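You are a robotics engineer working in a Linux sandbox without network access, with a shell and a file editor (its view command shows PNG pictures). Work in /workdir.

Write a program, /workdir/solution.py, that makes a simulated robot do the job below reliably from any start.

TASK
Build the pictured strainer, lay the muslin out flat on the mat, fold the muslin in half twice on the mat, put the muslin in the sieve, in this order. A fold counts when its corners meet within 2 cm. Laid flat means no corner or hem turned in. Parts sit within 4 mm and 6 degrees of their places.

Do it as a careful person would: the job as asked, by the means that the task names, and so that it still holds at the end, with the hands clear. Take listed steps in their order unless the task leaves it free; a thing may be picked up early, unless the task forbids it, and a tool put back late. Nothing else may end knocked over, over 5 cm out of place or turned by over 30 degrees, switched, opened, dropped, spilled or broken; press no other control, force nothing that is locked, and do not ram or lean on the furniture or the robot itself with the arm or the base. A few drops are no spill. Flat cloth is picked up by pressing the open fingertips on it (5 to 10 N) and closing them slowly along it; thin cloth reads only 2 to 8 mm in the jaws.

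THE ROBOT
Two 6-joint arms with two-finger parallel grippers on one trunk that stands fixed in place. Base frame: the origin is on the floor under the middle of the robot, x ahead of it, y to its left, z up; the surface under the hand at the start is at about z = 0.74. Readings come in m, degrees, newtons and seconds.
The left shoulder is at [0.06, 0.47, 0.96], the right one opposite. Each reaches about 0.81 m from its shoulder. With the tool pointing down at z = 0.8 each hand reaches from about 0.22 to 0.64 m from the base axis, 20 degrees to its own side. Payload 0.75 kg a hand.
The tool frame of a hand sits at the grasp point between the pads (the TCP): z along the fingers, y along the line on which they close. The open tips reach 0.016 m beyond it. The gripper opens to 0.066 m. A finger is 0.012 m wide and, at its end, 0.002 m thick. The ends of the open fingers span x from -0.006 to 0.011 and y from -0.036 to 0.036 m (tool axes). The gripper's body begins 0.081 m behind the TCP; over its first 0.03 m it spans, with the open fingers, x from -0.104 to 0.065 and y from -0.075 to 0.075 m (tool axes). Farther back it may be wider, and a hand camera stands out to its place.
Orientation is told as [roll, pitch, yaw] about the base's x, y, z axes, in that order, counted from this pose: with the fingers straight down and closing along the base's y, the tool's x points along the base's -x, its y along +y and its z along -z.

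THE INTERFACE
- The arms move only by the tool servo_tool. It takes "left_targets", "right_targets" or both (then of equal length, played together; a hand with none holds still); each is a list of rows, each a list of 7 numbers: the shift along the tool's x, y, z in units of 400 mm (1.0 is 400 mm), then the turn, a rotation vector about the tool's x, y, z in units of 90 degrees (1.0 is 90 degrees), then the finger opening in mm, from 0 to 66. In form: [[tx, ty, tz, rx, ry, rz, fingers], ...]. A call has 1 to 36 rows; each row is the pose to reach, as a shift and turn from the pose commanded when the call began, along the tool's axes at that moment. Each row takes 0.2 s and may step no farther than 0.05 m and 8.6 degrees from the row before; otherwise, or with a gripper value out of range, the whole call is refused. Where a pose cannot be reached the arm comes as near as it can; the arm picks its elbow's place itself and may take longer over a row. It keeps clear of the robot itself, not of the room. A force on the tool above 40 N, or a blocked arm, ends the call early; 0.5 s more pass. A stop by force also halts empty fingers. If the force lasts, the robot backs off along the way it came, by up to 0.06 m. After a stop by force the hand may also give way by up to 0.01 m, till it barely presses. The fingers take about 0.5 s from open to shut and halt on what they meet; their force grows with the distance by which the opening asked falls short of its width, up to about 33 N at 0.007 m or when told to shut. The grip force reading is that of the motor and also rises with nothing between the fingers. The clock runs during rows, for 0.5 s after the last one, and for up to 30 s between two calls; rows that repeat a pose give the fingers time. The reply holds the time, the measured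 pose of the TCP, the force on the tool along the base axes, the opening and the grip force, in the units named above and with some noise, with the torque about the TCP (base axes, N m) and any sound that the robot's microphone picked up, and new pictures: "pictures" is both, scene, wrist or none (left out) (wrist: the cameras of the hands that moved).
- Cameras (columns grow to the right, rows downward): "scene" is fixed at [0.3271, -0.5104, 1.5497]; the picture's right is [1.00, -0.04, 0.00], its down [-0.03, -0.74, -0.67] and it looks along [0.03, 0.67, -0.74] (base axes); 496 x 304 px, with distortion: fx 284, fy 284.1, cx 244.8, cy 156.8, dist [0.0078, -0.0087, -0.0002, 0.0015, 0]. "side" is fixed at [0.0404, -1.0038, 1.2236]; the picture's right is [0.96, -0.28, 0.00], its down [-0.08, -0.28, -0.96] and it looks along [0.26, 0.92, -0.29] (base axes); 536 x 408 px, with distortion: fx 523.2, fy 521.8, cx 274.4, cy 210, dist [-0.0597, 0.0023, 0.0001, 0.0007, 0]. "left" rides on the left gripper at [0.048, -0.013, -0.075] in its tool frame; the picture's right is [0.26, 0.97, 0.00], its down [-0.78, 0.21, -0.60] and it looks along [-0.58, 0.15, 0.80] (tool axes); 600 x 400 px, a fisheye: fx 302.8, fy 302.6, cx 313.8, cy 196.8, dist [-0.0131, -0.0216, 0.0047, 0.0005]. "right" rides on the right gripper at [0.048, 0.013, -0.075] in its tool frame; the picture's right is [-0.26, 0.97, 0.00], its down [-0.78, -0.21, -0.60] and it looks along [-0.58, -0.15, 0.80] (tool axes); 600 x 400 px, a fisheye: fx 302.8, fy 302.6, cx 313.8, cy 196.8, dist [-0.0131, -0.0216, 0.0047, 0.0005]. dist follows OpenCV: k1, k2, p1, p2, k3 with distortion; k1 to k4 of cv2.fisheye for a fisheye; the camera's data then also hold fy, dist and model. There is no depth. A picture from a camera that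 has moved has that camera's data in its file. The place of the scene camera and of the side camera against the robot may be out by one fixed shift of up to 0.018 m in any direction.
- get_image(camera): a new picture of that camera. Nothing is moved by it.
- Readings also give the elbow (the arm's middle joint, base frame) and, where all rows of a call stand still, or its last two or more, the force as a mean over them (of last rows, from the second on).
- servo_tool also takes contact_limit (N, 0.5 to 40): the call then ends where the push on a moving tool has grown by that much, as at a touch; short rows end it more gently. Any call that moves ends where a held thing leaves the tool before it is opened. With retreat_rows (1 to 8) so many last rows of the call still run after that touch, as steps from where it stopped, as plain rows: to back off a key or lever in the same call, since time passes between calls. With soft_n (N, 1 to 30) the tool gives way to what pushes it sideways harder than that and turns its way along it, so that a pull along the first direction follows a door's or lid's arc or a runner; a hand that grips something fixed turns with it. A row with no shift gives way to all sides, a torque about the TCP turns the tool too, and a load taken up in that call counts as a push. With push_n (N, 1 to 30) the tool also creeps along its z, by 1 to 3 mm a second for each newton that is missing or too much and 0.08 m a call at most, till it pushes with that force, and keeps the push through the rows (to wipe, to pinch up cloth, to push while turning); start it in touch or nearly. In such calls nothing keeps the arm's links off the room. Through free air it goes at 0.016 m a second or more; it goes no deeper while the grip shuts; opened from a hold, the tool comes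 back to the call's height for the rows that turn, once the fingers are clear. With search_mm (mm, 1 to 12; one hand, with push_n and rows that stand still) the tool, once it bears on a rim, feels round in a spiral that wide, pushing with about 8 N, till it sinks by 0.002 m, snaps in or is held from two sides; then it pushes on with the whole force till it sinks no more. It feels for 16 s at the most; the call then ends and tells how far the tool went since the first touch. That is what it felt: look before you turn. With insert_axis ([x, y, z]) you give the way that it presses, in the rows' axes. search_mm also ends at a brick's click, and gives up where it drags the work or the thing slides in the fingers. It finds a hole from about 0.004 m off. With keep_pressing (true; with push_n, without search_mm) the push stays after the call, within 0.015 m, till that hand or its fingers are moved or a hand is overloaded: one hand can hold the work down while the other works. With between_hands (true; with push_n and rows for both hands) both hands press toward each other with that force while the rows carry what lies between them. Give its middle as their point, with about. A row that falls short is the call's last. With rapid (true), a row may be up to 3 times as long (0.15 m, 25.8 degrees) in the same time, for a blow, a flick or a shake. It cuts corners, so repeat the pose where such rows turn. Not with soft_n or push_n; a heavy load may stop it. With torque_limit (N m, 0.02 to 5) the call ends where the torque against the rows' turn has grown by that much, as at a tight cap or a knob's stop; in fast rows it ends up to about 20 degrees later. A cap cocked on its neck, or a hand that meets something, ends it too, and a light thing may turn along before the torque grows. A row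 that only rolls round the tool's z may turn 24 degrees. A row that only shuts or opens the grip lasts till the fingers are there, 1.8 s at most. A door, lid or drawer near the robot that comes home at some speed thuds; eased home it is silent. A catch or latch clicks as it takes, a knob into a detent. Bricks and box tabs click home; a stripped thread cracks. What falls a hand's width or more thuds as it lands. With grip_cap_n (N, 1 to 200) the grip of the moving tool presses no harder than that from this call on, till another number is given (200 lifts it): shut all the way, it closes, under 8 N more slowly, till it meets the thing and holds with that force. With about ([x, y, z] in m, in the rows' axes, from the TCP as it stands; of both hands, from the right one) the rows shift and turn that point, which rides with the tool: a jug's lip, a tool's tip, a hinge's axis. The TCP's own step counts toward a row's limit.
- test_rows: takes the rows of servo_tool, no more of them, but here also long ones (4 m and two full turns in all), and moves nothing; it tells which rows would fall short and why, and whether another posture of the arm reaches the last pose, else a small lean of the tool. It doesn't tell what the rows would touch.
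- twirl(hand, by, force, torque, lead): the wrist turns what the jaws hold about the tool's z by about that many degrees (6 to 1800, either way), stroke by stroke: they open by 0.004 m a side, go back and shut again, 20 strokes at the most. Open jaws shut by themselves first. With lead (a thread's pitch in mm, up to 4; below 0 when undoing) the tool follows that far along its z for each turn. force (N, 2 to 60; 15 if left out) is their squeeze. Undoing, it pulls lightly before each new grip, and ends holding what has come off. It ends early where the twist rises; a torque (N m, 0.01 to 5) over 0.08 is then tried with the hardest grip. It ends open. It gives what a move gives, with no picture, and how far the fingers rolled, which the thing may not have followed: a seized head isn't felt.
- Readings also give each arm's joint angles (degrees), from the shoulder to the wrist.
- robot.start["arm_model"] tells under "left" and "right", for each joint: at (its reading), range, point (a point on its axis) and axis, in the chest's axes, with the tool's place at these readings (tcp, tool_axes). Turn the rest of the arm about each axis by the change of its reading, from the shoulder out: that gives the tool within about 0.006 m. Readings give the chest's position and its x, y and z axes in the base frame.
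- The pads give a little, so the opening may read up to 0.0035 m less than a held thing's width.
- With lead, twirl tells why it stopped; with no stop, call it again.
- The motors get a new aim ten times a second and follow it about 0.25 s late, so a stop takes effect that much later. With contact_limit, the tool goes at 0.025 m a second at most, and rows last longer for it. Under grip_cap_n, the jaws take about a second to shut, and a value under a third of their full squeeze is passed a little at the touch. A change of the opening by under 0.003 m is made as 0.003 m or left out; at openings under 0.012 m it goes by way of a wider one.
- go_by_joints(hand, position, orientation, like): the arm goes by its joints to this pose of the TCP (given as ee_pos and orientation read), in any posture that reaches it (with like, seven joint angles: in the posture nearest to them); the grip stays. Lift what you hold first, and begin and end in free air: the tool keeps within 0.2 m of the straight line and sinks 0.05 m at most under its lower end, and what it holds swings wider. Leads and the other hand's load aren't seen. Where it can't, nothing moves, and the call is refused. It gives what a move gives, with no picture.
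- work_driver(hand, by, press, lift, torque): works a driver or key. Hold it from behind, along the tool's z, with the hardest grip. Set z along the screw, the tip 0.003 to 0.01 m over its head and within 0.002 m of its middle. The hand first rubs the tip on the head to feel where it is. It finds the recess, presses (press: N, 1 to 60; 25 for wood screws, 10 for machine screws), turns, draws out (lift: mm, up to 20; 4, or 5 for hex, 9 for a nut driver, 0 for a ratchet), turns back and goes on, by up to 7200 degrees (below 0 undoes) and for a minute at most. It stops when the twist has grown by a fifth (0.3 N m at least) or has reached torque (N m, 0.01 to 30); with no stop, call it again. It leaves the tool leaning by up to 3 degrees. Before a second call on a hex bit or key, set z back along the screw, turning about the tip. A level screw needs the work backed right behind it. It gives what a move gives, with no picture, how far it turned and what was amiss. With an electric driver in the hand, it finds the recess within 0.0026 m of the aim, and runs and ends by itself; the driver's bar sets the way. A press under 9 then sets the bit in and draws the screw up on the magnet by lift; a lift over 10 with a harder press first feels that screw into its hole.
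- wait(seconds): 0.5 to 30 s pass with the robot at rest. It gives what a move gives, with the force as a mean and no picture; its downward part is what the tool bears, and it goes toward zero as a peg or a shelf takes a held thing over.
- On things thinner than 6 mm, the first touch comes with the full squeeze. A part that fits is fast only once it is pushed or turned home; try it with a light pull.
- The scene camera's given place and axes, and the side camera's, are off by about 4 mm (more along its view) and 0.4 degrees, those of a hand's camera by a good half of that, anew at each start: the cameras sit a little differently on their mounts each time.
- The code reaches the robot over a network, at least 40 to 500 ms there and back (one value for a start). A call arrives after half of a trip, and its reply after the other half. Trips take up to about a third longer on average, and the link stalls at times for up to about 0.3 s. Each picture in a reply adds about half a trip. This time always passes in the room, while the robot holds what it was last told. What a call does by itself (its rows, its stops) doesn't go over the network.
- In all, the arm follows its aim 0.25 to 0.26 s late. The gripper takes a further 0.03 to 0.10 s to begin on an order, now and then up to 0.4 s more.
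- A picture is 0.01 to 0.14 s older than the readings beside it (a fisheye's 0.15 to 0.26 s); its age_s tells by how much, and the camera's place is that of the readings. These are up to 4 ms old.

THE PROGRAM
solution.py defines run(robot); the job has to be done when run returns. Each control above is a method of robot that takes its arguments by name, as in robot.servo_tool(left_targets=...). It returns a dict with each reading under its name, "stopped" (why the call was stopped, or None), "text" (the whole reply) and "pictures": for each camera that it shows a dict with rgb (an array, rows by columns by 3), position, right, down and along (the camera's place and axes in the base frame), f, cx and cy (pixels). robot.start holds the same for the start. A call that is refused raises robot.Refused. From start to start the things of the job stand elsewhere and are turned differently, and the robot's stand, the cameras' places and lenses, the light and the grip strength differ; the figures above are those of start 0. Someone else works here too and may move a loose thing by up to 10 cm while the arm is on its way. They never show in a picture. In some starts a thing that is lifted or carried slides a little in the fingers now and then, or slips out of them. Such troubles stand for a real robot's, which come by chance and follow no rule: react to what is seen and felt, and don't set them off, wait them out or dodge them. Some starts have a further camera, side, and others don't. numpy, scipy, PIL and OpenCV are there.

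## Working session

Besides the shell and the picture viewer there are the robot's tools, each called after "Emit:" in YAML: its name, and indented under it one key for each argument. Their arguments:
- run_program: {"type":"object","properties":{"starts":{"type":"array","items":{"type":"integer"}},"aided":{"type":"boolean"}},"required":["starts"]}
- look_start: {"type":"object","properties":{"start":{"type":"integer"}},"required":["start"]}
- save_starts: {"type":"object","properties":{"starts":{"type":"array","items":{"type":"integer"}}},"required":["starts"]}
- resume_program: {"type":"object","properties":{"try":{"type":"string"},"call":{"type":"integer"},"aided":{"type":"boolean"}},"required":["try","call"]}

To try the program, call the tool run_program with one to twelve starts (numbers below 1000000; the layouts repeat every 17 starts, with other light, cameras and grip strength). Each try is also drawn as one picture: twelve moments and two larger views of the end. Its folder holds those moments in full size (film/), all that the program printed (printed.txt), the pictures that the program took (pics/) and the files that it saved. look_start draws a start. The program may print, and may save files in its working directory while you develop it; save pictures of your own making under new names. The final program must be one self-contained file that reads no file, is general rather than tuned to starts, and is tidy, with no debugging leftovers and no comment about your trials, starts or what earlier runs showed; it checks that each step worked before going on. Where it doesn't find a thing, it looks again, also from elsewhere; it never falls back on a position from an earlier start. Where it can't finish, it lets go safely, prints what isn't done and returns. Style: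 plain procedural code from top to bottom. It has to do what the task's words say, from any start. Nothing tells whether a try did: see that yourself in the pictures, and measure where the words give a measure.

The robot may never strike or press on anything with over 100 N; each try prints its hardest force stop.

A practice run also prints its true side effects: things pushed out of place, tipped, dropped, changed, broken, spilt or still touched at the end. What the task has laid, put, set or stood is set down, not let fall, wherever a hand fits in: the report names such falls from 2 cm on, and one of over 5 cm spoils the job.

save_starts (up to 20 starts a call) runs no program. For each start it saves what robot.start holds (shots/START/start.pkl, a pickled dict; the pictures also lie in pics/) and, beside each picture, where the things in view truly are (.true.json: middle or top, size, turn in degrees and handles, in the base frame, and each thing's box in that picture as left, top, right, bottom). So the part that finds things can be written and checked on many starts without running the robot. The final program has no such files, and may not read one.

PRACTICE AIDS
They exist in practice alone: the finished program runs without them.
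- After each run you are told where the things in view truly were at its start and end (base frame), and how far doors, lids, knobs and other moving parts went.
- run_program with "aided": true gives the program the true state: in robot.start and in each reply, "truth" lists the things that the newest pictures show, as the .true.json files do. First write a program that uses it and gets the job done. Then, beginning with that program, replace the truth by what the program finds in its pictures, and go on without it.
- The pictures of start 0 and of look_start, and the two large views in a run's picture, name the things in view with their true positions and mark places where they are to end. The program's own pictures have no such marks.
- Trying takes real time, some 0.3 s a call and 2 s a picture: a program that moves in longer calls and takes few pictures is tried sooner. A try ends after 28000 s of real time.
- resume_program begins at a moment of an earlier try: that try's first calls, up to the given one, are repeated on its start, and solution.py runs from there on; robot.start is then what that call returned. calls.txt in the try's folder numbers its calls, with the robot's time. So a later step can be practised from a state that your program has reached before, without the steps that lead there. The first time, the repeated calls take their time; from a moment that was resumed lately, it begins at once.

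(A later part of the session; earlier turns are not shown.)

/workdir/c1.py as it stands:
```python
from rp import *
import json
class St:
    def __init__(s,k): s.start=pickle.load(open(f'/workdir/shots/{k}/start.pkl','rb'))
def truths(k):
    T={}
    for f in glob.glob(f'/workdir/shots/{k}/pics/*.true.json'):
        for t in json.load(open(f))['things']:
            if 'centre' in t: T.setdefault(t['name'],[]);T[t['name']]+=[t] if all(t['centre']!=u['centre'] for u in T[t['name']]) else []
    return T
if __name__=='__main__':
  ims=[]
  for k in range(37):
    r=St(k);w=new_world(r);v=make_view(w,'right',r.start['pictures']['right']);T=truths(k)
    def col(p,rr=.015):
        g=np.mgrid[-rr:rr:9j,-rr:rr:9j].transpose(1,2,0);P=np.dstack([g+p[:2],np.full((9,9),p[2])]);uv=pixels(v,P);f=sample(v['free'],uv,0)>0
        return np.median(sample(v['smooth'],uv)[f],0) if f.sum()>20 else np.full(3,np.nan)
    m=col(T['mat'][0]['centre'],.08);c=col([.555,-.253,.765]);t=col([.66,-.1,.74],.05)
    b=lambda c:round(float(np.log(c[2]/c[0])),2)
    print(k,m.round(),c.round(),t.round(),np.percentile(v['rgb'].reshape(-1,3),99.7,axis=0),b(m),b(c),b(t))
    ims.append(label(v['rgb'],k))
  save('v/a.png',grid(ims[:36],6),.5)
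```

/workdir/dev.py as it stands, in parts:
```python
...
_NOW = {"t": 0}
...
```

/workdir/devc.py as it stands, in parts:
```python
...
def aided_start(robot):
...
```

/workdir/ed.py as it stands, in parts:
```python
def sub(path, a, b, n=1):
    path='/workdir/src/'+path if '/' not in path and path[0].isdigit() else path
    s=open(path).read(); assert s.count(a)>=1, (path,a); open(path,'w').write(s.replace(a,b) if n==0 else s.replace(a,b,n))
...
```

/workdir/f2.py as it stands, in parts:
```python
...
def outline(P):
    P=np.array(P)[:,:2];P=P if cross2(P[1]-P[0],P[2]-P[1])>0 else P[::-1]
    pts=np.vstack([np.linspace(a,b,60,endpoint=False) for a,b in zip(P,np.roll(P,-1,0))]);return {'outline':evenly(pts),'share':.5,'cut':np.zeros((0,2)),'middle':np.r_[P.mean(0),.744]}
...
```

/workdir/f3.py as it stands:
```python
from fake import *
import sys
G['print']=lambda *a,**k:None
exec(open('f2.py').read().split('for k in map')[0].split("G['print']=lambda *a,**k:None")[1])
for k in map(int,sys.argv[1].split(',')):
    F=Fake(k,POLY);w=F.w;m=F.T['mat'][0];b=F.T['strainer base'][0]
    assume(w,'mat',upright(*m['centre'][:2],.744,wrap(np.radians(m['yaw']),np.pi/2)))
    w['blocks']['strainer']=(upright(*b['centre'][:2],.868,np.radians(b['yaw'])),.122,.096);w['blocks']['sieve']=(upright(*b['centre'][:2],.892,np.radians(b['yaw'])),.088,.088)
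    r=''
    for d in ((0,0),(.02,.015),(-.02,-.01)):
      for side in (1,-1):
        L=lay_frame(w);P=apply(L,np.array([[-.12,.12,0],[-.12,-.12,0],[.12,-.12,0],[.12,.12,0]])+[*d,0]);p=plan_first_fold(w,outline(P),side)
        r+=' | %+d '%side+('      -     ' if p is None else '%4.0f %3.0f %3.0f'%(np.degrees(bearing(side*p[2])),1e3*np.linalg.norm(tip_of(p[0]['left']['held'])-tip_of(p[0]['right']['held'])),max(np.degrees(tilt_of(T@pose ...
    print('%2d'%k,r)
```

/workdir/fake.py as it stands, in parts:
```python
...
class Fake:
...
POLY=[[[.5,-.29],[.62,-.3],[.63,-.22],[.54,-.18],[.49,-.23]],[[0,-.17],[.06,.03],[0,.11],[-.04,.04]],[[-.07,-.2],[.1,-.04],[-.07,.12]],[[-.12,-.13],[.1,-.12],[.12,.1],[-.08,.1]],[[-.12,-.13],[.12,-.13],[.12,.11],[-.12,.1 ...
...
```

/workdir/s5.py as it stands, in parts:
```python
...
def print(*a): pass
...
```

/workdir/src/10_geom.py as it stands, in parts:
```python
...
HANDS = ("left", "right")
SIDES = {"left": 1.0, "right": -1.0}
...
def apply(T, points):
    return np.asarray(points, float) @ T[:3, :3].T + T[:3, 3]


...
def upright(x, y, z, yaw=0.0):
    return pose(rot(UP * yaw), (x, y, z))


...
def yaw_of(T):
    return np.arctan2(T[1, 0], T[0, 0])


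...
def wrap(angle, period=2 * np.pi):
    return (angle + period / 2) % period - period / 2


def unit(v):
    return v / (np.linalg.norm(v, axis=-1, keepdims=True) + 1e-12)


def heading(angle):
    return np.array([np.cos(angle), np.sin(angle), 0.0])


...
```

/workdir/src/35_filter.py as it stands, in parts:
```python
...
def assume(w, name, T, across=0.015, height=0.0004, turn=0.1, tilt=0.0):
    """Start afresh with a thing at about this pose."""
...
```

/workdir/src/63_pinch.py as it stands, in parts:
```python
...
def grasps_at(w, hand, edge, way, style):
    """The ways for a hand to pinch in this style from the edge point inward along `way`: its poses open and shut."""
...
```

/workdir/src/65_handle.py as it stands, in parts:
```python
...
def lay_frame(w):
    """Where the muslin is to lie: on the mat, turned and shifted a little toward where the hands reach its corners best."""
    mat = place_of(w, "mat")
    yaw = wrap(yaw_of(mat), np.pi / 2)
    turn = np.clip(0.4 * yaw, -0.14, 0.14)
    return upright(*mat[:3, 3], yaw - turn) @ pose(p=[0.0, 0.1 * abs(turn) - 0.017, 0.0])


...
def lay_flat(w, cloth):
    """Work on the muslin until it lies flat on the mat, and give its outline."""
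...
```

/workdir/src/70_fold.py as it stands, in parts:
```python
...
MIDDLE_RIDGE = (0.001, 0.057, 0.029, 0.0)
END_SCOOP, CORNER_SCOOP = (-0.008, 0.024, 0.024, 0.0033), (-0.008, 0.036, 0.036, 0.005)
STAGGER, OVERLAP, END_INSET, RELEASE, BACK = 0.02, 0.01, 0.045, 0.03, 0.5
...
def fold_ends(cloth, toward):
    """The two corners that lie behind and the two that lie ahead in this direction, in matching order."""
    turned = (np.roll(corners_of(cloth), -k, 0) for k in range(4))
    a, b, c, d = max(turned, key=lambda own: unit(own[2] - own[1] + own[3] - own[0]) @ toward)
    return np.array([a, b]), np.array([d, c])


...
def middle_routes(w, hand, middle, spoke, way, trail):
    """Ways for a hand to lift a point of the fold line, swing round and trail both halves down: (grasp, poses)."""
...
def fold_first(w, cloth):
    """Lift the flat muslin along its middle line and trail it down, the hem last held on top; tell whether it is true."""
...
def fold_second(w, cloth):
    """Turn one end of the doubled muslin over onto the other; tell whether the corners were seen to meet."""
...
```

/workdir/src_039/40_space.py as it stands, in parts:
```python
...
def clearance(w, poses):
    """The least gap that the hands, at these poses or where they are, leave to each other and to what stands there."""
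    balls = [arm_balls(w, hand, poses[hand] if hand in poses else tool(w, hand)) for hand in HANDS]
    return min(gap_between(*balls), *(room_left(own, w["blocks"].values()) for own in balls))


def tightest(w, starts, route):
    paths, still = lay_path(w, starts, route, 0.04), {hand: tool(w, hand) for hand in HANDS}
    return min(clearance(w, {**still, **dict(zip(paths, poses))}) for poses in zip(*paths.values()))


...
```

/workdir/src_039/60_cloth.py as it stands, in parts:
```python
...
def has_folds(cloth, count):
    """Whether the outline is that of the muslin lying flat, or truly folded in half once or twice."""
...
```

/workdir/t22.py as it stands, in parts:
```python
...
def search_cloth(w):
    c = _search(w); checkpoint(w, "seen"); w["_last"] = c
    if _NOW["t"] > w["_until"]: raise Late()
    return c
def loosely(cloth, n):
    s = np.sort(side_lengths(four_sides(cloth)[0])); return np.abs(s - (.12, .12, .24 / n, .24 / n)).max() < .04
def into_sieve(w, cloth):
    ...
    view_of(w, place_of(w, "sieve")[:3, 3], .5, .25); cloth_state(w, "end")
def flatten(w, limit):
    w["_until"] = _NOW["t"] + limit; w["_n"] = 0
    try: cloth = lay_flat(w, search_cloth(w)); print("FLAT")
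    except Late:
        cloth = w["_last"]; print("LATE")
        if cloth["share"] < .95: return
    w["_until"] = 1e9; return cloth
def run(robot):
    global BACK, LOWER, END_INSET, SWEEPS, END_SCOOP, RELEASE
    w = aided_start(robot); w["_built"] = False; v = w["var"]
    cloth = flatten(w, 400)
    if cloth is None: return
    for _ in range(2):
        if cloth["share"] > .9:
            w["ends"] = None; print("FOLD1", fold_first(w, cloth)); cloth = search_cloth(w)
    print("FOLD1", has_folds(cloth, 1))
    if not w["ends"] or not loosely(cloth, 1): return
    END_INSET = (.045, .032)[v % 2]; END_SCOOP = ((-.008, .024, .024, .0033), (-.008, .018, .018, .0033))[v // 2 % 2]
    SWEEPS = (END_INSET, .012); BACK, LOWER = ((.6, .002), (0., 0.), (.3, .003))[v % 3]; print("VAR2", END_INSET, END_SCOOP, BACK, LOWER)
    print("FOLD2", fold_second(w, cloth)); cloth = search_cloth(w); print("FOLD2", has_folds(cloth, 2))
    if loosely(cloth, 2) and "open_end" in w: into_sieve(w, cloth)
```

```bash
cd /workdir && cat src/60_cloth.py t11.py dev.py; time python3 f3.py 0,1,2,3,4,5,6,7,8,9,10,11,12,13,14,15,16
```

```text
# ---------------------------------------------------------------- seeing the muslin

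SIDE = 0.24


def cloth_cells(w, view):
    """Which cells show muslin in this view, and which can be judged at all."""
    colour, seen = overhead(without_surroundings(w, view), MAT_TOP + 0.001)
    mat = place_of(w, "mat")
    on_mat, off_mat = covered(mat, MAT_HALF - 0.005, MAT_HALF - 0.005), ~covered(mat, MAT_HALF + 0.005, MAT_HALF + 0.005)
    red, blueness = colour[..., 0], colour[..., 2] - colour[..., 0]
    if (seen & off_mat).sum() < 200:
        blue, table_red = 60.0, 180.0
    else:
        blue = np.percentile(blueness[seen & off_mat], 65)
        table_red = np.median(red[seen & off_mat & (blueness > 0.6 * blue)])
    dark = table_red / 1.36
    if (seen & on_mat).sum() > 2000:
        dark = min(np.percentile(red[seen & on_mat], 15) * 1.05, dark * 1.15)
    white = np.percentile(red[seen], 99.5) if seen.any() else 255.0
    pale = blueness < 0.42 * blue
    bright = red > dark + max(0.4 * (white - dark), 0.2 * dark)
    cloth = np.where(on_mat, bright, pale & np.where(off_mat, red > 0.6 * dark, bright))
    arm = cv2.dilate((red < 0.6 * dark).astype(np.uint8), disc(2)) > 0
    beside = MAP_XY[..., 1] < w["cloth_limit"]
    return cloth, seen & ~arm & beside & (on_mat | (table_red < 232) & (MAP_XY[..., 0] > TABLE_EDGE))


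def find_cloth(w, views):
    """The muslin's outline as all these views agree on it, or None."""
    votes = [cloth_cells(w, view) for view in views]
    judged = np.any([seen for _, seen in votes], 0)
    mask = tidy(np.all([cloth | ~seen for cloth, seen in votes], 0) & judged)
    for area, points in patches(mask):
        cells = tuple(np.round((points - MAP_START) / CELL).astype(int).T)
        cut = cv2.dilate(np.pad(~judged, 1, constant_values=True).astype(np.uint8), disc(3))[1:-1, 1:-1][cells] > 0
        if 0.08 < area / SIDE ** 2 < 1.25 and cut.mean() < 0.45 and np.ptp(points, axis=0).max() < 1.6 * SIDE:
            return {"outline": evenly(points), "share": area / SIDE ** 2, "cut": points[cut],
                    "middle": np.r_[middle_of(points), MAT_TOP]}
    return None


def middle_of(points):
    moments = cv2.moments(points.astype(np.float32))
    return np.array([moments["m10"], moments["m01"]]) / moments["m00"]


def evenly(points, step=0.002):
    """A closed outline, smoothed and cut into equal steps."""
    points = sum(np.roll(points, k, 0) for k in (-1, 0, 1)) / 3
    closed = np.vstack([points, points[:1]])
    length = np.r_[0, np.cumsum(np.linalg.norm(np.diff(closed, axis=0), axis=1))]
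    return np.stack([np.interp(np.arange(0, length[-1], step), length, closed[:, k]) for k in (0, 1)], 1)


def fit_line(points):
    """A point on the best line, its direction along the points' order, and their scatter about it."""
    middle = points.mean(0)
    _, sizes, axes = np.linalg.svd(points - middle, full_matrices=False)
    return middle, axes[0] * np.sign(axes[0] @ (points[-1] - points[0])), sizes[1] / np.sqrt(len(points))


def cross2(a, b):
    return a[..., 0] * b[..., 1] - a[..., 1] * b[..., 0]


def jutting_points(cloth):
    """The places where the outline juts out, each with the way into the cloth and how much it is like a true corner."""
    outline, found = cloth["outline"], []
    before, after = unit(outline - np.roll(outline, 9, 0)), unit(np.roll(outline, -9, 0) - outline)
    turn = np.arctan2(cross2(before, after), (before * after).sum(1))
    for k in np.flatnonzero((turn > 0.45) & (turn >= np.max([np.roll(turn, k) for k in range(-9, 10)], 0))):
        if len(cloth["cut"]) and np.linalg.norm(cloth["cut"] - outline[k], axis=1).min() < 0.008:
            continue
        _, first, rough_first = fit_line(np.roll(outline, -k, 0)[-20:-2])
        _, second, rough_second = fit_line(np.roll(outline, -k, 0)[3:21])
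        angle = np.arctan2(cross2(first, second), first @ second)
        likeness = np.exp(-((angle - np.pi / 2) / 0.4) ** 2 - (max(rough_first, rough_second) / 0.003) ** 2
                          - (max(angle - turn[k], 0) / 0.5) ** 2)
        found.append({"point": np.r_[outline[k], MAT_TOP], "inward": bearing(after[k] - before[k] + second - first),
                      "turn": turn[k], "likeness": likeness, "index": k})
    return found


def four_sides(cloth):
    """The corners of the four-sided figure that fits the outline best, counter-clockwise, and the outline's worst miss."""
    outline = cloth["outline"]
    corners = cv2.boxPoints(cv2.minAreaRect(outline.astype(np.float32))).astype(float)
    corners = corners if cross2(corners[1] - corners[0], corners[2] - corners[1]) > 0 else corners[::-1]
    for _ in range(2):
        sides = np.roll(corners, -1, 0) - corners
        depth = cross2(unit(sides), outline[:, None] - corners)
        along = ((outline[:, None] - corners) * sides).sum(2) / (sides ** 2).sum(1)
        lines = []
        for k in range(4):
            own = (np.abs(depth).argmin(1) == k) & (np.abs(along[:, k] - 0.5) < 0.4)
            if own.sum() < 8:
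                return corners, 1.0
            lines.append(fit_line(outline[own][np.argsort(along[own, k])])[:2])
        corners = np.array([a + u * cross2(b - a, v) / cross2(u, v) for (a, u), (b, v) in zip(lines[-1:] + lines, lines)])
    depth = cross2(unit(np.roll(corners, -1, 0) - corners), outline[:, None] - corners)
    missing = np.linalg.norm(outline[:, None] - corners, axis=2).min(0)
    return corners, max(np.abs(depth.min(1)).max(), 0.7 * missing.max())


def corner_gaps(cloth):
    """The corners of the whole square that fits the outline best, and how far the outline falls short of each."""
    corners = four_sides(cloth)[0]
    spokes = ((corners - corners.mean(0)) @ [1, 1j] * (-1j) ** np.arange(4)).sum()
    ideal = (SIDE + 0.002) / np.sqrt(2) * spokes / abs(spokes) * 1j ** np.arange(4)
    ideal = corners.mean(0) + np.c_[ideal.real, ideal.imag]
    return ideal, np.array([max(-depth_in(cloth, corner), 0.0) for corner in ideal])


def side_lengths(corners):
    return np.linalg.norm(np.roll(corners, -1, 0) - corners, axis=1)


def depth_in(cloth, point):
    """How far a point lies inside the muslin's outline."""
    return cv2.pointPolygonTest(1000 * cloth["outline"].astype(np.float32), (1000 * point[0], 1000 * point[1]), True) / 1000


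def on_mat_by(w, point):
    """How far a point lies inside the mat's edge."""
    return MAT_HALF - np.abs(apply(inv(place_of(w, "mat")), [point[0], point[1], MAT_TOP])[:2]).max()


def has_folds(cloth, count):
    """Whether the outline is that of the muslin lying flat, or truly folded in half once or twice."""
    corners, miss = four_sides(cloth)
    sides = np.sort(side_lengths(corners))
    if count == 0:
        return cloth["share"] > 0.98 and corner_gaps(cloth)[1].max() < 0.007 and sides[0] > SIDE - 0.01
    over = sides - (SIDE / 2, SIDE / 2, SIDE / count, SIDE / count)
    return miss < 0.012 and over.min() > -0.016 and over.max() < 0.016


def look_at_cloth(w, target):
    """Find the muslin near the target, with both cameras if both hands reach there."""
    views, mat_seen = [], on_mat_by(w, target) < 0
    loosen(w, "mat", 0.004, 0.025)
    for turn, distance in ((1.75, 0.42), (0.2, 0.38), (-1.0, 0.38)):
        poses = {hand: watch_pose(w, hand, target, -SIDES[hand] * turn, distance, 0.42 if turn > 1 else 0.0) for hand in HANDS}
        if turn < 1 or target[1] < -0.15 or poses["left"] is None:
            poses["left"] = park(w, "left")
        if poses["right"] is None:
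            poses["right"] = park(w, "right")
        new = watch(w, poses)
        views += new
        mat_seen = any([observe(w, view, "mat", mat_shape) for view in new]) or mat_seen
        if not mat_seen and len(views) > 1:
            mat_seen = locate(w, "mat", views, MAT_TOP, 0.0004)
        cloth = find_cloth(w, views)
        if cloth is not None and len(cloth["cut"]) < 8:
            break
        if cloth is not None:
            target = cloth["middle"]
    return cloth


def search_cloth(w):
    """Find the muslin: on the mat or where the hands last left it, else anywhere on the free part of the table."""
    mat = place_of(w, "mat")[:3, 3]
    beside = [np.r_[x, y, MAT_TOP] for x, y in ((0.52, -0.22), (0.34, -0.26), (0.46, -0.46), (0.6, 0.02))]
    first = [mat] if w["on_mat"] else []
    for target in first + beside + [mat]:
        cloth = look_at_cloth(w, target)
        if cloth is not None:
            w["on_mat"] = on_mat_by(w, cloth["middle"]) > -0.04
            print("seen", round(cloth["share"], 3), four_sides(cloth)[1], side_lengths(four_sides(cloth)[0]), "gaps", (corner_gaps(cloth)[1] * 1e3).round(), len(cloth["cut"])); cloth_state(w, "seen")  # DEV
            return cloth
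    raise GiveUp("cannot find the muslin")

VARIANTS = [((-.009, .035, .035), .06, 7., 0), ((-.008, .05, .05), .03, 7., 0), ((-.008, .027, .027), .02, 11., 0), ((-.008, .05, .05), .0, 11., 0)]
def use(k):
    global END_SCOOP, SCOOP_TILT, PINCH_PUSH, ARC
    END_SCOOP, SCOOP_TILT, PINCH_PUSH, ARC = VARIANTS[k % len(VARIANTS)] if k is not None else ((-.008, .035, .035), .06, 7., 0)
def layers(w, p, way):
    """(lower, upper) true corner indices nearest the point, and how far the lower juts out"""
    c = w["true_corners"]; lo = min(w["_lower"], key=lambda i: np.linalg.norm(c[i] - p)); up = min((i for i in range(4) if i not in w["_lower"]), key=lambda i: np.linalg.norm(c[i] - p))
    return lo, up, (c[up] - c[lo]) @ way
_fold_first = fold_first
def fold_first(w, cloth):
    c = w["true_corners"].copy(); _fold_first(w, cloth)
    if "_way" in w: w["_lower"] = list(np.argsort((c - c.mean(0)) @ w["_way"])[2:]); print("lower", w["_lower"])
_layer_left = layer_left
def layer_left(w, hand, edge, way):
    r = _layer_left(w, hand, edge, way); c = w["true_corners"]; lo, up, jut, z0 = w["_before"]
    print("TRIAL", w["_tag"], "jut %.0f z0 %s -> lower %.0f upper %.0f" % (jut * 1e3, z0, c[lo][2] * 1e3 - 744, c[up][2] * 1e3 - 744), "open %.1f" % (w[hand]["opening"] * 1e3), "camera", "LEFT" if r else "both")
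    return r
def before(w, edge, way, tag):
    lo, up, jut = layers(w, edge, way); w["_before"] = lo, up, jut, (w["true_corners"][[lo, up], 2] * 1e3 - 744).round(); w["_tag"] = tag
def trial(w, cloth, place, var, n, iron):
    c = corners_of(cloth); cs = w["closed_side"]; al = np.cross(UP, cs); al *= np.sign(al[0])
    o = sorted(sorted(c, key=lambda p: p @ cs)[:2], key=lambda p: p @ al); cl = sorted(sorted(c, key=lambda p: p @ cs)[2:], key=lambda p: p @ al)
    edge, way, far = [(o[1] + .42 * (cl[1] - o[1]), unit(o[0] - o[1]), .24), (o[0] + .42 * (cl[0] - o[0]), unit(o[1] - o[0]), .24),
                      (o[0] + .24 * (o[1] - o[0]), unit(cl[0] - o[0]), .2), (o[0] + .76 * (o[1] - o[0]), unit(cl[1] - o[1]), .2)][place]
    use(var)
    opts = [(g["cost"], h, g) for h in HANDS for g in grasps_at(w, h, edge, way, END_SCOOP)]
    if not opts or not on_one_level(w, edge, way, END_SCOOP): print("no grasp"); return True
    _, h, g = min(opts, key=lambda o: o[0]); before(w, edge, way, "var %d place %d n %d iron %d pitch %.0f" % (var % len(VARIANTS), place, n, iron, np.degrees(tilt_of(g["pose"] @ pose(DOWN)))))
    come_over(w, {h: g["pose"]}, {h: [opening_for(g)]}); close_on_cloth(w, {h: g})
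    L = far - 2 * END_SCOOP[2]; route = [shifted(g["held"], way * L * (1 - np.cos(np.pi * s)) / 2 + UP * (.012 * s + .38 * L * np.sin(np.pi * s))) for s in (.1, .2, .3)]
    route = [within_reach(w[h], T) for T in route]
    carry(w, {h: route}, .014); cloth_state(w, "lifted"); left = layer_left(w, h, edge, way)
    carry(w, {h: route[1::-1] + [shifted(g["held"], .003 * UP - .002 * way)]}, .014)
    if iron or not left: let_go(w, {h: -way}, .036, IRON, {h: raised(g["held"], .003)})
    else: set_grips(w, [h], 12.); rise(w, [h], .07, step=.015)
    use(None); return not left
_fold_second = fold_second
def fold_second(w, cloth):
    use(w["_var"]); w["_n"] += 1
    c = corners_of(cloth); al = np.cross(UP, w["closed_side"]); al *= np.sign(al[0])
    before(w, c.mean(0) + .12 * al, -al, "var %d real n %d" % (w["_var"] % len(VARIANTS), w["_n"]))
    _fold_second(w, cloth); use(None)
    if w["_n"] % 2 == 0: w["_var"] += 1
class Late(Exception): pass
_search = search_cloth
def search_cloth(w):
    if _NOW["t"] > w["_until"]: raise Late()
    c = _search(w); checkpoint(w, "seen"); return c
def loosely(cloth, n):
    s = np.sort(side_lengths(four_sides(cloth)[0])); return np.abs(s - (.12, .12, .24 / n, .24 / n)).max() < .035
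def second(w, cloth):
    w["_n"] = 0
    for _ in range(4):
        if loosely(cloth, 1): fold_second(w, cloth); cloth = search_cloth(w); print("FOLD2", has_folds(cloth, 2)); 
    return cloth
def into_sieve(w, cloth):
    if w["_built"]: recheck(w, "sieve")
    else:
        sv = [t for t in truth(w, "sieve") if t["centre"][2] > .75]
        if not sv: return
        assume(w, "sieve", upright(*sv[0]["centre"][:2], sv[0]["centre"][2] + .017, rad(sv[0]["yaw"])))
    print("SIEVE", put_in_sieve(w, cloth)); cloth_state(w, "end")
    for turn in (.5, -.8): view_of(w, place_of(w, "sieve")[:3, 3], turn, .25); cloth_state(w, "end")
def run(robot):
    w = new_world(robot); w["true_base"] = truth(w, "strainer base")[0]; w["true_corners"] = None; v = w["_var"] = LAYOUT[tuple(truth(w, "mat")[0]["centre"][:2])]
    regain_aims(w, HANDS); survey(w); touch_mat(w, ["left"]); w["_built"] = False
    try: build_strainer(w); w["_built"] = True
    except Exception: print("GIVEUP", _tb.format_exc()[-300:]); regain_aims(w, HANDS); rise(w, ["left"], .08, grip=40.)
    print("BUILT", w["_built"]); turn_to_mat(w)
    cloth_trials(w, v)
def cloth_trials(w, v):
    t0 = _NOW["t"]; w["_until"] = t0 + 800
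    try:
        cloth = lay_flat(w, search_cloth(w)); print("FLAT")
        for _ in range(2):
            if has_folds(cloth, 0): fold_first(w, cloth); cloth = search_cloth(w); print("FOLD1", has_folds(cloth, 1))
        if _NOW["t"] < t0 + 300:
            cloth = second(w, cloth)
            if v % 3 == 1 and loosely(cloth, 2): return into_sieve(w, cloth)
            cloth = lay_flat(w, cloth); print("FLAT AGAIN")
            fold_first(w, cloth); cloth = search_cloth(w); print("FOLD1", has_folds(cloth, 1))
        for place in range(4):
            for n in range(2):
                if not loosely(cloth, 1) or _NOW["t"] > t0 + 680: break
                ok = trial(w, cloth, place, v + 1 + place, n, (v // 4 + place) % 2); cloth = search_cloth(w)
                if ok: break
        cloth = second(w, cloth)
        if loosely(cloth, 2): into_sieve(w, cloth)
    except Late: print("LATE")

# ---- development wrapper
import pickle as _pickle, traceback as _tb, time as _time, builtins as _b
_LOG = []
_OUT = []
_NOW = {"t": 0}
def print(*a):
    _OUT.append("[%3d %5.1f] " % (len(_LOG), _NOW["t"]) + " ".join(str(np.round(x, 4)) if isinstance(x, (np.ndarray, float)) else str(x) for x in a))
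def _strip(r):
    r = dict(r); r["pictures"] = {c: {k: v for k, v in p.items() if k != "rgb"} for c, p in r.get("pictures", {}).items()}
    return r
class _Rec:
    def __init__(s, robot): s.r = robot; s.start = robot.start; s.Refused = robot.Refused
    def __getattr__(s, name):
        def call(**k):
            try: r = getattr(s.r, name)(**k)
            except s.Refused as e:
                _LOG.append((name, k, {"refused": str(e)})); print("REFUSED", name, str(e)); raise
            _LOG.append((name, k, _strip(r))); _NOW["t"] = r.get("t", _NOW["t"])
            if r.get("stopped"): print("stopped:", r["stopped"])
            return r
        return call
_run = run
def run(robot):
    np.set_printoptions(precision=4, suppress=True, linewidth=200)
    t0 = _time.time(); c0 = _time.process_time()
    try: _run(_Rec(robot))
    except Exception: _OUT.append(_tb.format_exc()); _b.print(_OUT[-1][-400:])
    _pickle.dump((_strip(robot.start), _LOG), open("log.pkl", "wb"))
    open("log.txt", "w").write("\n".join(_OUT) + "\n")
    _b.print("wall %.0f cpu %.0f" % (_time.time() - t0, _time.process_time() - c0), _OUT[-1][-150:] if _OUT else "")
 0  | +1  -40 192  10 | -1  -40 192  40 | +1  -40 192  10 | -1  -40 192  40 | +1  -40 192  10 | -1  -40 192  40
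 1  | +1       -      | -1  -32 144  25 | +1       -      | -1  -32 144  25 | +1  -40 192   0 | -1  -40 192  30
 2  | +1  -40 192   5 | -1  -40 192  30 | +1  -40 192   5 | -1  -40 192  30 | +1  -40 192   5 | -1  -40 192  30
 3  | +1  -40 192  10 | -1  -40 192  40 | +1  -40 192  10 | -1  -40 192  40 | +1  -40 192  10 | -1  -40 192  40
 4  | +1  -40 192   5 | -1  -40 192  30 | +1  -40 192   5 | -1  -40 192  30 | +1  -40 192   5 | -1  -40 192  30
 5  | +1  -40 192   5 | -1  -40 192  35 | +1  -40 192   5 | -1  -40 192  35 | +1  -40 192   5 | -1  -40 192  35
 6  | +1       -      | -1       -      | +1       -      | -1       -      | +1       -      | -1       -     
 7  | +1  -40 192  10 | -1  -40 192  25 | +1  -40 192  10 | -1  -40 192  25 | +1  -40 192  10 | -1  -40 192  25
 8  | +1  -40 192   0 | -1  -40 192  25 | +1       -      | -1       -      | +1  -40 192   0 | -1  -40 192  25
 9  | +1       -      | -1  -40 192  30 | +1       -      | -1  -40 192  30 | +1  -40 192   5 | -1  -40 192  30
10  | +1  -40 192   5 | -1  -40 192  30 | +1  -40 192   5 | -1  -40 192  30 | +1  -40 192   5 | -1  -40 192  30
11  | +1  -40 192   5 | -1  -40 192  35 | +1       -      | -1  -40 192  35 | +1  -40 192   5 | -1  -40 192  35
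12  | +1  -40 192   5 | -1  -40 192  35 | +1  -40 192  15 | -1  -40 192  35 | +1  -40 192   5 | -1  -40 192  35
13  | +1       -      | -1  -40 192  30 | +1       -      | -1  -40 192  30 | +1  -40 192   5 | -1  -40 192  30
14  | +1  -40 192   5 | -1  -40 192  35 | +1       -      | -1  -32 173  30 | +1  -40 192   5 | -1  -40 192  35
15  | +1  -40 192   5 | -1  -40 192  35 | +1  -40 192   5 | -1  -40 192  35 | +1  -40 192   5 | -1  -40 192  35
16  | +1  -40 192   5 | -1  -40 192  35 | +1  -40 192   5 | -1  -40 192  35 | +1  -40 192   5 | -1  -40 192  35
real	0m25.510s
user	0m25.095s
sys	0m0.118s
```

```bash
cd /workdir && cat > f5.py <<'EOF'
from fake import *
import sys
G['print']=lambda *a,**k:None
exec(open('f2.py').read().split('for k in map')[0].split("G['print']=lambda *a,**k:None")[1])
for k in map(int,sys.argv[1].split(',')):
    F=Fake(k,POLY);w=F.w;m=F.T['mat'][0];b=F.T['strainer base'][0]
    assume(w,'mat',upright(*m['centre'][:2],.744,wrap(np.radians(m['yaw']),np.pi/2)))
    w['blocks']['strainer']=(upright(*b['centre'][:2],.868,np.radians(b['yaw'])),.122,.096);w['blocks']['sieve']=(upright(*b['centre'][:2],.892,np.radians(b['yaw'])),.088,.088)
    print(k,'mat',m['centre'],m['yaw'],'base',b['centre'],b['yaw'])
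    L=lay_frame(w);P=apply(L,np.array([[-.12,.12,0],[-.12,-.12,0],[.12,-.12,0],[.12,.12,0]]));cloth=outline(P)
    for side in (1,-1):
        behind, ahead = fold_ends(cloth, side * heading(yaw_of(lay_frame(w))))
        way = unit((ahead - behind).sum(0))
        right, left = sorted((behind + ahead) / 2 - .01 * way, key=lambda point: point[1])
        for turn in (-0.7,-.55):
            trail = side * heading(turn)
            for reach in (0.36, 0.4, 0.3):
                options = [middle_routes(w, hand, (left + right) / 2, SIDES[hand] * reach * (left - right), way, trail) for hand in HANDS]
                gr=[len(grasps_at(w,h,(left + right) / 2+SIDES[h] * reach * (left - right)-.029*way,way,MIDDLE_RIDGE)) for h in HANDS]
                t=[]
                for both in itertools.product(*options):
                    grasps, routes = (dict(zip(HANDS, own)) for own in zip(*both))
                    t.append([round(clearance(w,{h:T for h,T in zip(HANDS,p)})*1e3) for p in zip(*[[grasps[h]['pose']]+routes[h] for h in HANDS])]+[round(1e3*tightest(w, {hand: grasps[hand]["pose"] for hand in HANDS}, routes))])
                print('  ',side,turn,reach,gr,[len(o) for o in options],t)
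EOF
python3 f5.py 6,1,9
```

```text
6 mat [0.397, 0.057, 0.742] -89.0 base [0.317, 0.357, 0.748] -92.0
   1 -0.7 0.36 [2, 2] [2, 1] [[-45, -48, -48, -48, -52, -48, -48, -48, -52], [-16, -1, -1, -1, 12, -1, -1, -1, -16]]
   1 -0.7 0.4 [2, 2] [2, 1] [[-56, -53, -53, -53, -40, -53, -53, -53, -56], [3, 14, 14, 14, 28, 14, 14, 14, 3]]
   1 -0.7 0.3 [2, 2] [2, 1] [[-48, -48, -48, -48, -36, -48, -48, -48, -48], [-32, -17, -17, -17, 6, -17, -17, -17, -32]]
   1 -0.55 0.36 [2, 2] [2, 1] [[-45, -48, -48, -48, -48, -48, -48, -48, -48], [-16, -1, -1, -1, -1, -1, -1, -1, -16]]
   1 -0.55 0.4 [2, 2] [2, 1] [[-56, -53, -53, -53, -53, -53, -53, -53, -56], [3, 14, 14, 14, 14, 14, 14, 14, 3]]
   1 -0.55 0.3 [2, 2] [2, 1] [[-48, -48, -48, -48, -43, -48, -48, -48, -48], [-32, -17, -17, -17, -5, -17, -17, -17, -32]]
   -1 -0.7 0.36 [2, 2] [2, 1] [[-16, -1, -1, 5, 20, 3, -1, -1, -16], [-45, -48, -48, -36, 0, -33, -48, -48, -48]]
   -1 -0.7 0.4 [2, 2] [2, 1] [[3, 14, 14, 20, 31, 17, 14, 15, 3], [-56, -53, -53, -33, 0, -35, -53, -53, -56]]
   -1 -0.7 0.3 [2, 2] [2, 1] [[-32, -17, -17, -12, 3, -11, -17, -17, -32], [-48, -48, -48, -31, -1, -30, -48, -48, -48]]
   -1 -0.55 0.36 [2, 2] [2, 1] [[-16, -1, -1, 5, 21, 4, -1, -1, -16], [-45, -48, -48, -37, -1, -35, -48, -48, -48]]
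   -1 -0.55 0.4 [2, 2] [2, 1] [[3, 14, 14, 21, 28, 19, 14, 13, 3], [-56, -53, -53, -32, -11, -34, -53, -53, -56]]
   -1 -0.55 0.3 [2, 2] [2, 1] [[-32, -17, -17, -12, 16, -12, -17, -17, -32], [-48, -48, -48, -31, 0, -31, -48, -48, -48]]
1 mat [0.404, 0.049, 0.742] -87.0 base [0.338, 0.353, 0.748] -87.0
   1 -0.7 0.36 [2, 2] [2, 1] [[-45, -48, -48, -48, -52, -48, -48, -48, -52], [-6, -1, -1, -1, 12, -1, -1, -1, -6]]
   1 -0.7 0.4 [2, 2] [2, 1] [[-56, -53, -53, -53, -53, -53, -53, -53, -56], [3, 14, 14, 14, 14, 14, 14, 14, 3]]
   1 -0.7 0.3 [2, 2] [2, 1] [[-48, -48, -48, -48, -43, -48, -48, -48, -49], [-19, -17, -17, -17, -6, -17, -17, -17, -19]]
   1 -0.55 0.36 [2, 2] [2, 1] [[-45, -48, -48, -48, -48, -48, -48, -48, -48], [-6, -1, -1, -1, -1, -1, -1, -1, -6]]
   1 -0.55 0.4 [2, 2] [2, 1] [[-56, -53, -53, -53, -53, -53, -53, -53, -56], [3, 14, 14, 14, 14, 14, 14, 14, 3]]
   1 -0.55 0.3 [2, 2] [2, 1] [[-48, -48, -48, -48, -48, -48, -48, -48, -48], [-19, -17, -17, -17, -17, -17, -17, -17, -19]]
   -1 -0.7 0.36 [2, 2] [2, 1] [[-6, -1, -1, 10, 27, 7, -1, -1, -6], [-45, -48, -48, -25, 12, -22, -48, -48, -48]]
   -1 -0.7 0.4 [2, 2] [2, 1] [[3, 14, 14, 25, 38, 21, 14, 14, 3], [-56, -53, -53, -21, 11, -24, -53, -53, -56]]
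   -1 -0.7 0.3 [2, 2] [2, 1] [[-19, -17, -17, -6, 4, -6, -17, -17, -19], [-48, -48, -48, -19, 0, -18, -48, -48, -48]]
   -1 -0.55 0.36 [2, 2] [2, 1] [[-6, -1, -1, 5, 21, 4, -1, 1, -6], [-45, -48, -48, -37, -1, -35, -48, -48, -48]]
   -1 -0.55 0.4 [2, 2] [2, 1] [[3, 14, 14, 21, 34, 19, 14, 15, 3], [-56, -53, -53, -32, 1, -34, -53, -53, -56]]
   -1 -0.55 0.3 [2, 2] [2, 2] [[-19, -17, -17, -12, 16, -12, -17, -18, -19], [7, 13, 13, 22, 39, 18, 35, 13, 7], [-48, -48, -48, -19, 0, -31, -48, -48, -48], [-19, -17, -17, 4, 14, -8, -7, -7, -19]]
9 mat [0.424, 0.059, 0.742] -97.0 base [0.334, 0.371, 0.748] -91.0
   1 -0.7 0.36 [2, 2] [2, 1] [[-45, -48, -48, -48, -41, -48, -48, -43, -53], [-6, -1, -1, -1, 26, -1, -1, 0, -6]]
   1 -0.7 0.4 [2, 2] [2, 1] [[-56, -53, -53, -53, -40, -53, -53, -46, -56], [3, 14, 14, 14, 28, 14, 14, 15, 3]]
   1 -0.7 0.3 [2, 2] [2, 1] [[-48, -48, -43, -43, -37, -43, -48, -41, -49], [-19, -17, -5, -5, 6, -5, -17, -15, -19]]
   1 -0.55 0.36 [2, 2] [2, 1] [[-45, -48, -48, -48, -48, -48, -48, -48, -48], [-6, -1, -1, -1, -1, -1, -1, -1, -6]]
   1 -0.55 0.4 [2, 2] [2, 1] [[-56, -53, -53, -53, -53, -53, -53, -53, -56], [3, 14, 14, 14, 14, 14, 14, 14, 3]]
   1 -0.55 0.3 [2, 2] [2, 1] [[-48, -48, -48, -43, -43, -48, -48, -48, -48], [-19, -17, -17, -5, -5, -17, -17, -17, -19]]
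   -1 -0.7 0.36 [2, 2] [2, 1] [[-6, -1, -1, 9, 27, 7, -1, -1, -6], [-45, -48, -48, -24, 12, -22, -48, -48, -48]]
   -1 -0.7 0.4 [2, 2] [2, 1] [[7, 14, 14, 24, 37, 20, 14, 14, 7], [-56, -53, -53, -22, 11, -24, -53, -53, -56]]
   -1 -0.7 0.3 [2, 2] [2, 1] [[-19, -7, -5, 3, 16, -6, -17, -17, -19], [-48, -43, -37, -21, 7, -18, -48, -48, -49]]
   -1 -0.55 0.36 [2, 2] [2, 2] [[-6, -1, 12, 21, 37, 8, -1, -1, -6], [14, 42, 42, 60, 67, 48, 56, 28, 14], [-45, -48, -51, -28, 9, -23, -48, -48, -53], [-3, -1, -1, 20, 35, 11, 8, 15, -3]]
   -1 -0.55 0.4 [2, 2] [2, 2] [[7, 14, 14, 25, 50, 22, 14, 14, 7], [7, 61, 61, 71, 84, 67, 51, 25, 7], [-56, -53, -53, -21, 14, -23, -53, -53, -56], [12, 14, 14, 31, 47, 25, 25, 29, 12]]
   -1 -0.55 0.3 [2, 2] [2, 2] [[-19, -7, -6, 2, 31, 3, -17, -17, -19], [10, 21, 21, 32, 50, 29, 35, 25, 10], [-48, -43, -43, -24, 8, -18, -48, -48, -49], [-19, -16, -16, 2, 22, -2, -7, -7, -19]]
```

```bash
cd /workdir && cat > /tmp/e.py <<'EOF'
import sys; sys.path.insert(0,'/workdir')
from ed import *
sub('src/70_fold.py','''        for reach in (0.36, 0.4, 0.3):
            options = [middle_routes(w, hand, (left + right) / 2, SIDES[hand] * reach * (left - right), way, trail) for hand in HANDS]
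''','''        for reach in ((0.36, -0.36), (0.4, -0.4), (0.39, -0.43), (0.36, -0.45), (0.3, -0.3)):
            options = [middle_routes(w, hand, (left + right) / 2, own * (left - right), way, trail) for hand, own in zip(HANDS, reach)]
''')
EOF
cat ed.py; python3 /tmp/e.py; python3 f3.py 1,6,8,9,11,13,14
```

```text
def sub(path, a, b, n=1):
    path='/workdir/src/'+path if '/' not in path and path[0].isdigit() else path
    s=open(path).read(); assert s.count(a)>=1, (path,a); open(path,'w').write(s.replace(a,b) if n==0 else s.replace(a,b,n))
def swap(path, name, text):
    """replace a top-level function"""
    import re
    path='/workdir/src/'+path if '/' not in path and path[0].isdigit() else path
    s=open(path).read(); m=re.search(r'^def %s\(.*?(?=\n\n\n|\n*\Z)'%name,s,re.S|re.M); assert m,name
    open(path,'w').write(s[:m.start()]+text.strip('\n')+s[m.end():])
 1  | +1       -      | -1  -32 144  25 | +1       -      | -1  -32 144  25 | +1  -40 192   0 | -1  -40 192  30
 6  | +1       -      | -1       -      | +1       -      | -1       -      | +1       -      | -1       -     
 8  | +1  -40 192   0 | -1  -40 192  25 | +1       -      | -1       -      | +1  -40 192   0 | -1  -40 192  25
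 9  | +1       -      | -1  -40 192  30 | +1       -      | -1  -40 192  30 | +1  -40 192   5 | -1  -40 192  30
11  | +1  -40 192   5 | -1  -40 192  35 | +1       -      | -1  -40 192  35 | +1  -40 192   5 | -1  -40 192  35
13  | +1       -      | -1  -40 192  30 | +1       -      | -1  -40 192  30 | +1  -40 192   5 | -1  -40 192  30
14  | +1  -40 192   5 | -1  -40 192  35 | +1       -      | -1  -32 173  30 | +1  -40 192   5 | -1  -40 192  35
```

```bash
cd /workdir && head -12 fake.py; ./mk t22.py; python3 f3.py 1,6,8,9,11,13,14
```

```text
"""a kinematic stand-in for the robot, to catch slips in the code before a real try"""
import sys,pickle,numpy as np,cv2,os,json,glob
src=open('/workdir/solution.py').read();G={};exec(compile(src,'solution.py','exec'),G);globals().update({k:v for k,v in G.items() if k not in('print','__builtins__')})
from c1 import truths
class Fake:
    class Refused(Exception): pass
    def __init__(s,k,poly):
        s.start=pickle.load(open(f'/workdir/shots/{k}/start.pkl','rb'));s.T=truths(k);s.start['truth']=[t for v in s.T.values() for t in v]
        s.w=new_world(s);s.aim={h:s.w[h]['read'] for h in HANDS};s.op={h:.066 for h in HANDS};s.t=0;s.polys=poly;s.n=0;s.q={h:s.w[h]['q'] for h in HANDS}
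    def pic(s,h):
        p=dict(s.start['pictures'][h]);p['camera']=s.pose[h]@s.w[h]['mount'];uv=np.stack(np.indices((400,600))[::-1],-1).astype(float)
        d=sight_lines(p,uv);o=p['camera'][:3,3];P=o+d*((.744-o[2])/np.minimum(d[...,2],-1e-3))[...,None]
 1  | +1  -40 197   0 | -1  -40 197  30 | +1  -40 197   0 | -1  -40 197  30 | +1  -40 192   0 | -1  -40 192  30
 6  | +1  -40 197   0 | -1  -40 197  25 | +1       -      | -1  -40 197  25 | +1  -40 197   0 | -1  -40 197  25
 8  | +1  -40 192   0 | -1  -40 192  25 | +1  -40 197   0 | -1  -40 197  25 | +1  -40 192   0 | -1  -40 192  25
 9  | +1  -40 197   5 | -1  -40 192  30 | +1  -40 197   5 | -1  -40 192  30 | +1  -40 192   5 | -1  -40 192  30
11  | +1  -40 192   5 | -1  -40 192  35 | +1  -40 197   5 | -1  -40 192  35 | +1  -40 192   5 | -1  -40 192  35
13  | +1  -40 197   5 | -1  -40 192  30 | +1  -40 197   5 | -1  -40 192  30 | +1  -40 192   5 | -1  -40 192  30
14  | +1  -40 192   5 | -1  -40 192  35 | +1  -40 197   5 | -1  -40 197  35 | +1  -40 192   5 | -1  -40 192  35
```

```bash
cd /workdir && python3 - <<'EOF'
s=open('t22.py').read()
i=s.index('def flatten(w, limit)')
s=s[:i]+'''def flatten(w, limit):
    w["_until"] = limit; w["_n"] = 0
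    try: cloth = lay_flat(w, search_cloth(w)); print("FLAT")
    except Late:
        cloth = w["_last"]; print("LATE")
        if cloth["share"] < .95: return
    w["_until"] = 1e9; return cloth
def run(robot):
    global BACK, LOWER, END_INSET, SWEEPS, END_SCOOP, RELEASE
    w = aided_start(robot); w["_built"] = False; v = w["var"]
    for cycle in range(3):
        cloth = flatten(w, 500)
        if cloth is None: return
        for _ in range(2):
            if cloth["share"] > .9:
                w["ends"] = None; print("FOLD1", fold_first(w, cloth)); cloth = search_cloth(w)
        print("FOLD1", has_folds(cloth, 1))
        if not w["ends"] or not loosely(cloth, 1): continue
        END_INSET = (.045, .032)[v % 2]; END_SCOOP = ((-.008, .024, .024, .0033), (-.008, .018, .018, .0033))[v // 2 % 2]
        SWEEPS = (END_INSET, .012); BACK, LOWER = ((.6, .002), (0., 0.), (.3, .003))[v % 3]; print("VAR2", END_INSET, END_SCOOP, BACK, LOWER)
        print("FOLD2", fold_second(w, cloth)); cloth = search_cloth(w); print("FOLD2", has_folds(cloth, 2)); v += 5
        if _NOW["t"] > 370:
            if loosely(cloth, 2) and "open_end" in w: into_sieve(w, cloth)
            return
'''
open('t22.py','w').write(s)
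EOF
./mk t22.py && cat fake5.py | head -40; timeout 500 python3 fake5.py 6 2>&1 | tail -20
```

```text
"""whole cloth job on the stand-in: fake5.py K..."""
import fake,sys,os,numpy as np
from fake import *
def rect(c,a,hx,hy): return (apply(upright(*c[:2],0,a),[[-hx,-hy,0],[hx,-hy,0],[hx,hy,0],[-hx,hy,0]])[:,:2])
def hook(name,fn):
    if name not in G: return
    f=G[name]
    def g(w,*a,**k):
        r=f(w,*a,**k);fn(w,r,*a);return r
    G[name]=g
S={}
def setp(w,p): F=S['F'];F.polys=[np.array(p)-F.T['mat'][0]['centre'][:2]];F.n=1
M=lambda w:place_of(w,'mat')[:2,3]
hook('draw_out',lambda w,r,*a:setp(w,np.array(POLY[2])+M(w)))
hook('spread_out',lambda w,r,*a:setp(w,rect(lay_frame(w)[:2,3],yaw_of(lay_frame(w)),.121,.121)))
def released(w,r,*a):
    n=w.get('_n',0)
    if n==1:
        c=np.mean(w['held_at'],0)+.02*-w['open_side'];o=w['open_side'];p=np.cross(UP,o)*.121
        S['P']=np.array([c+p,c-p,c-p+.131*o,c+p+.131*o]);setp(w,S['P'][:,:2])
    if n==2:
        c=w['_goal'];y=w['_way'];o=w['open_side'];P=np.array([c+.009*y,c+.009*y-.122*o,c-.115*y-.122*o,c-.115*y])[:,:2]
        S['P']=None;setp(w,P if cross2(P[1]-P[0],P[2]-P[1])>0 else P[::-1])
hook('let_go',released)
def dragged(w,r,drags):
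    if w['_n']==1 and drags:
        d=np.mean([v[1] for v in drags.values()],0)@w['open_side'];S['P'][:2]+=d/2*w['open_side'];S['P'][2:]+=(d-.02*(d>.03))*w['open_side'];setp(w,S['P'][:,:2])
hook('drag_top',dragged)
def spread(w,r,*a):
    setp(w,rect(lay_frame(w)[:2,3],yaw_of(lay_frame(w)),.121,.121))
    if os.environ.get('FAR'): w['held_at']=[lay_frame(w)[:3,3]+[.1,0,0]]
    else: w['held_at']=[lay_frame(w)[:3,3]-[.1,0,0]]
hook('spread_out',spread)
G['layer_left']=lambda *a:False
class F3(Fake):
    def servo_tool(s,**k):
        n=s.n;r=Fake.servo_tool(s,**k);s.n=n;return r
os.makedirs('/tmp/fk',exist_ok=True);os.chdir('/tmp/fk')
for k in map(int,sys.argv[1:]):
    G['_LOG'].clear();G['_OUT'].clear();G['_NOW']['t']=0;print('start',k);S['F']=F3(k,POLY);G['run'](S['F'])
[ 81 225.3] FOLD1 True
[ 82 230.0] FOLD1 True
[ 82 230.0] turn left (-0.008, 0.018, 0.018, 0.0033) 0.0 0.6 [0.6 0.8 0. ]
[ 94 264.4] strokes [('left', array([0.44, 0.14]), np.float64(0.0))]
[ 99 276.1] strokes [('left', array([0.42, 0.16]), np.float64(0.0))]
[105 290.1] overhang {'left': array([ 9.5, -0.1])}
[105 290.1] FOLD2 True
[106 295.0] FOLD2 True
[138 384.6] SIDE 1
[165 464.7] overhang {'right': array([15.7,  0.7]), 'left': array([15.8,  0.4])}
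[177 493.7] FOLD1 True
[178 498.4] FOLD1 True
[178 498.4] turn left (-0.008, 0.018, 0.018, 0.0033) 0.0 0.3 [0.6 0.8 0. ]
[190 531.6] strokes [('left', array([0.43, 0.15]), np.float64(0.0))]
[195 543.3] strokes [('left', array([0.42, 0.16]), np.float64(0.0))]
[201 557.1] overhang {'left': array([9.6, 0.1])}
[201 557.1] FOLD2 True
[202 562.0] FOLD2 True
[202 562.0] carry (-0.008, 0.036, 0.036, 0.005) 0.0 [-7.  9.  4.]
[215 601.7] SIEVE True
```

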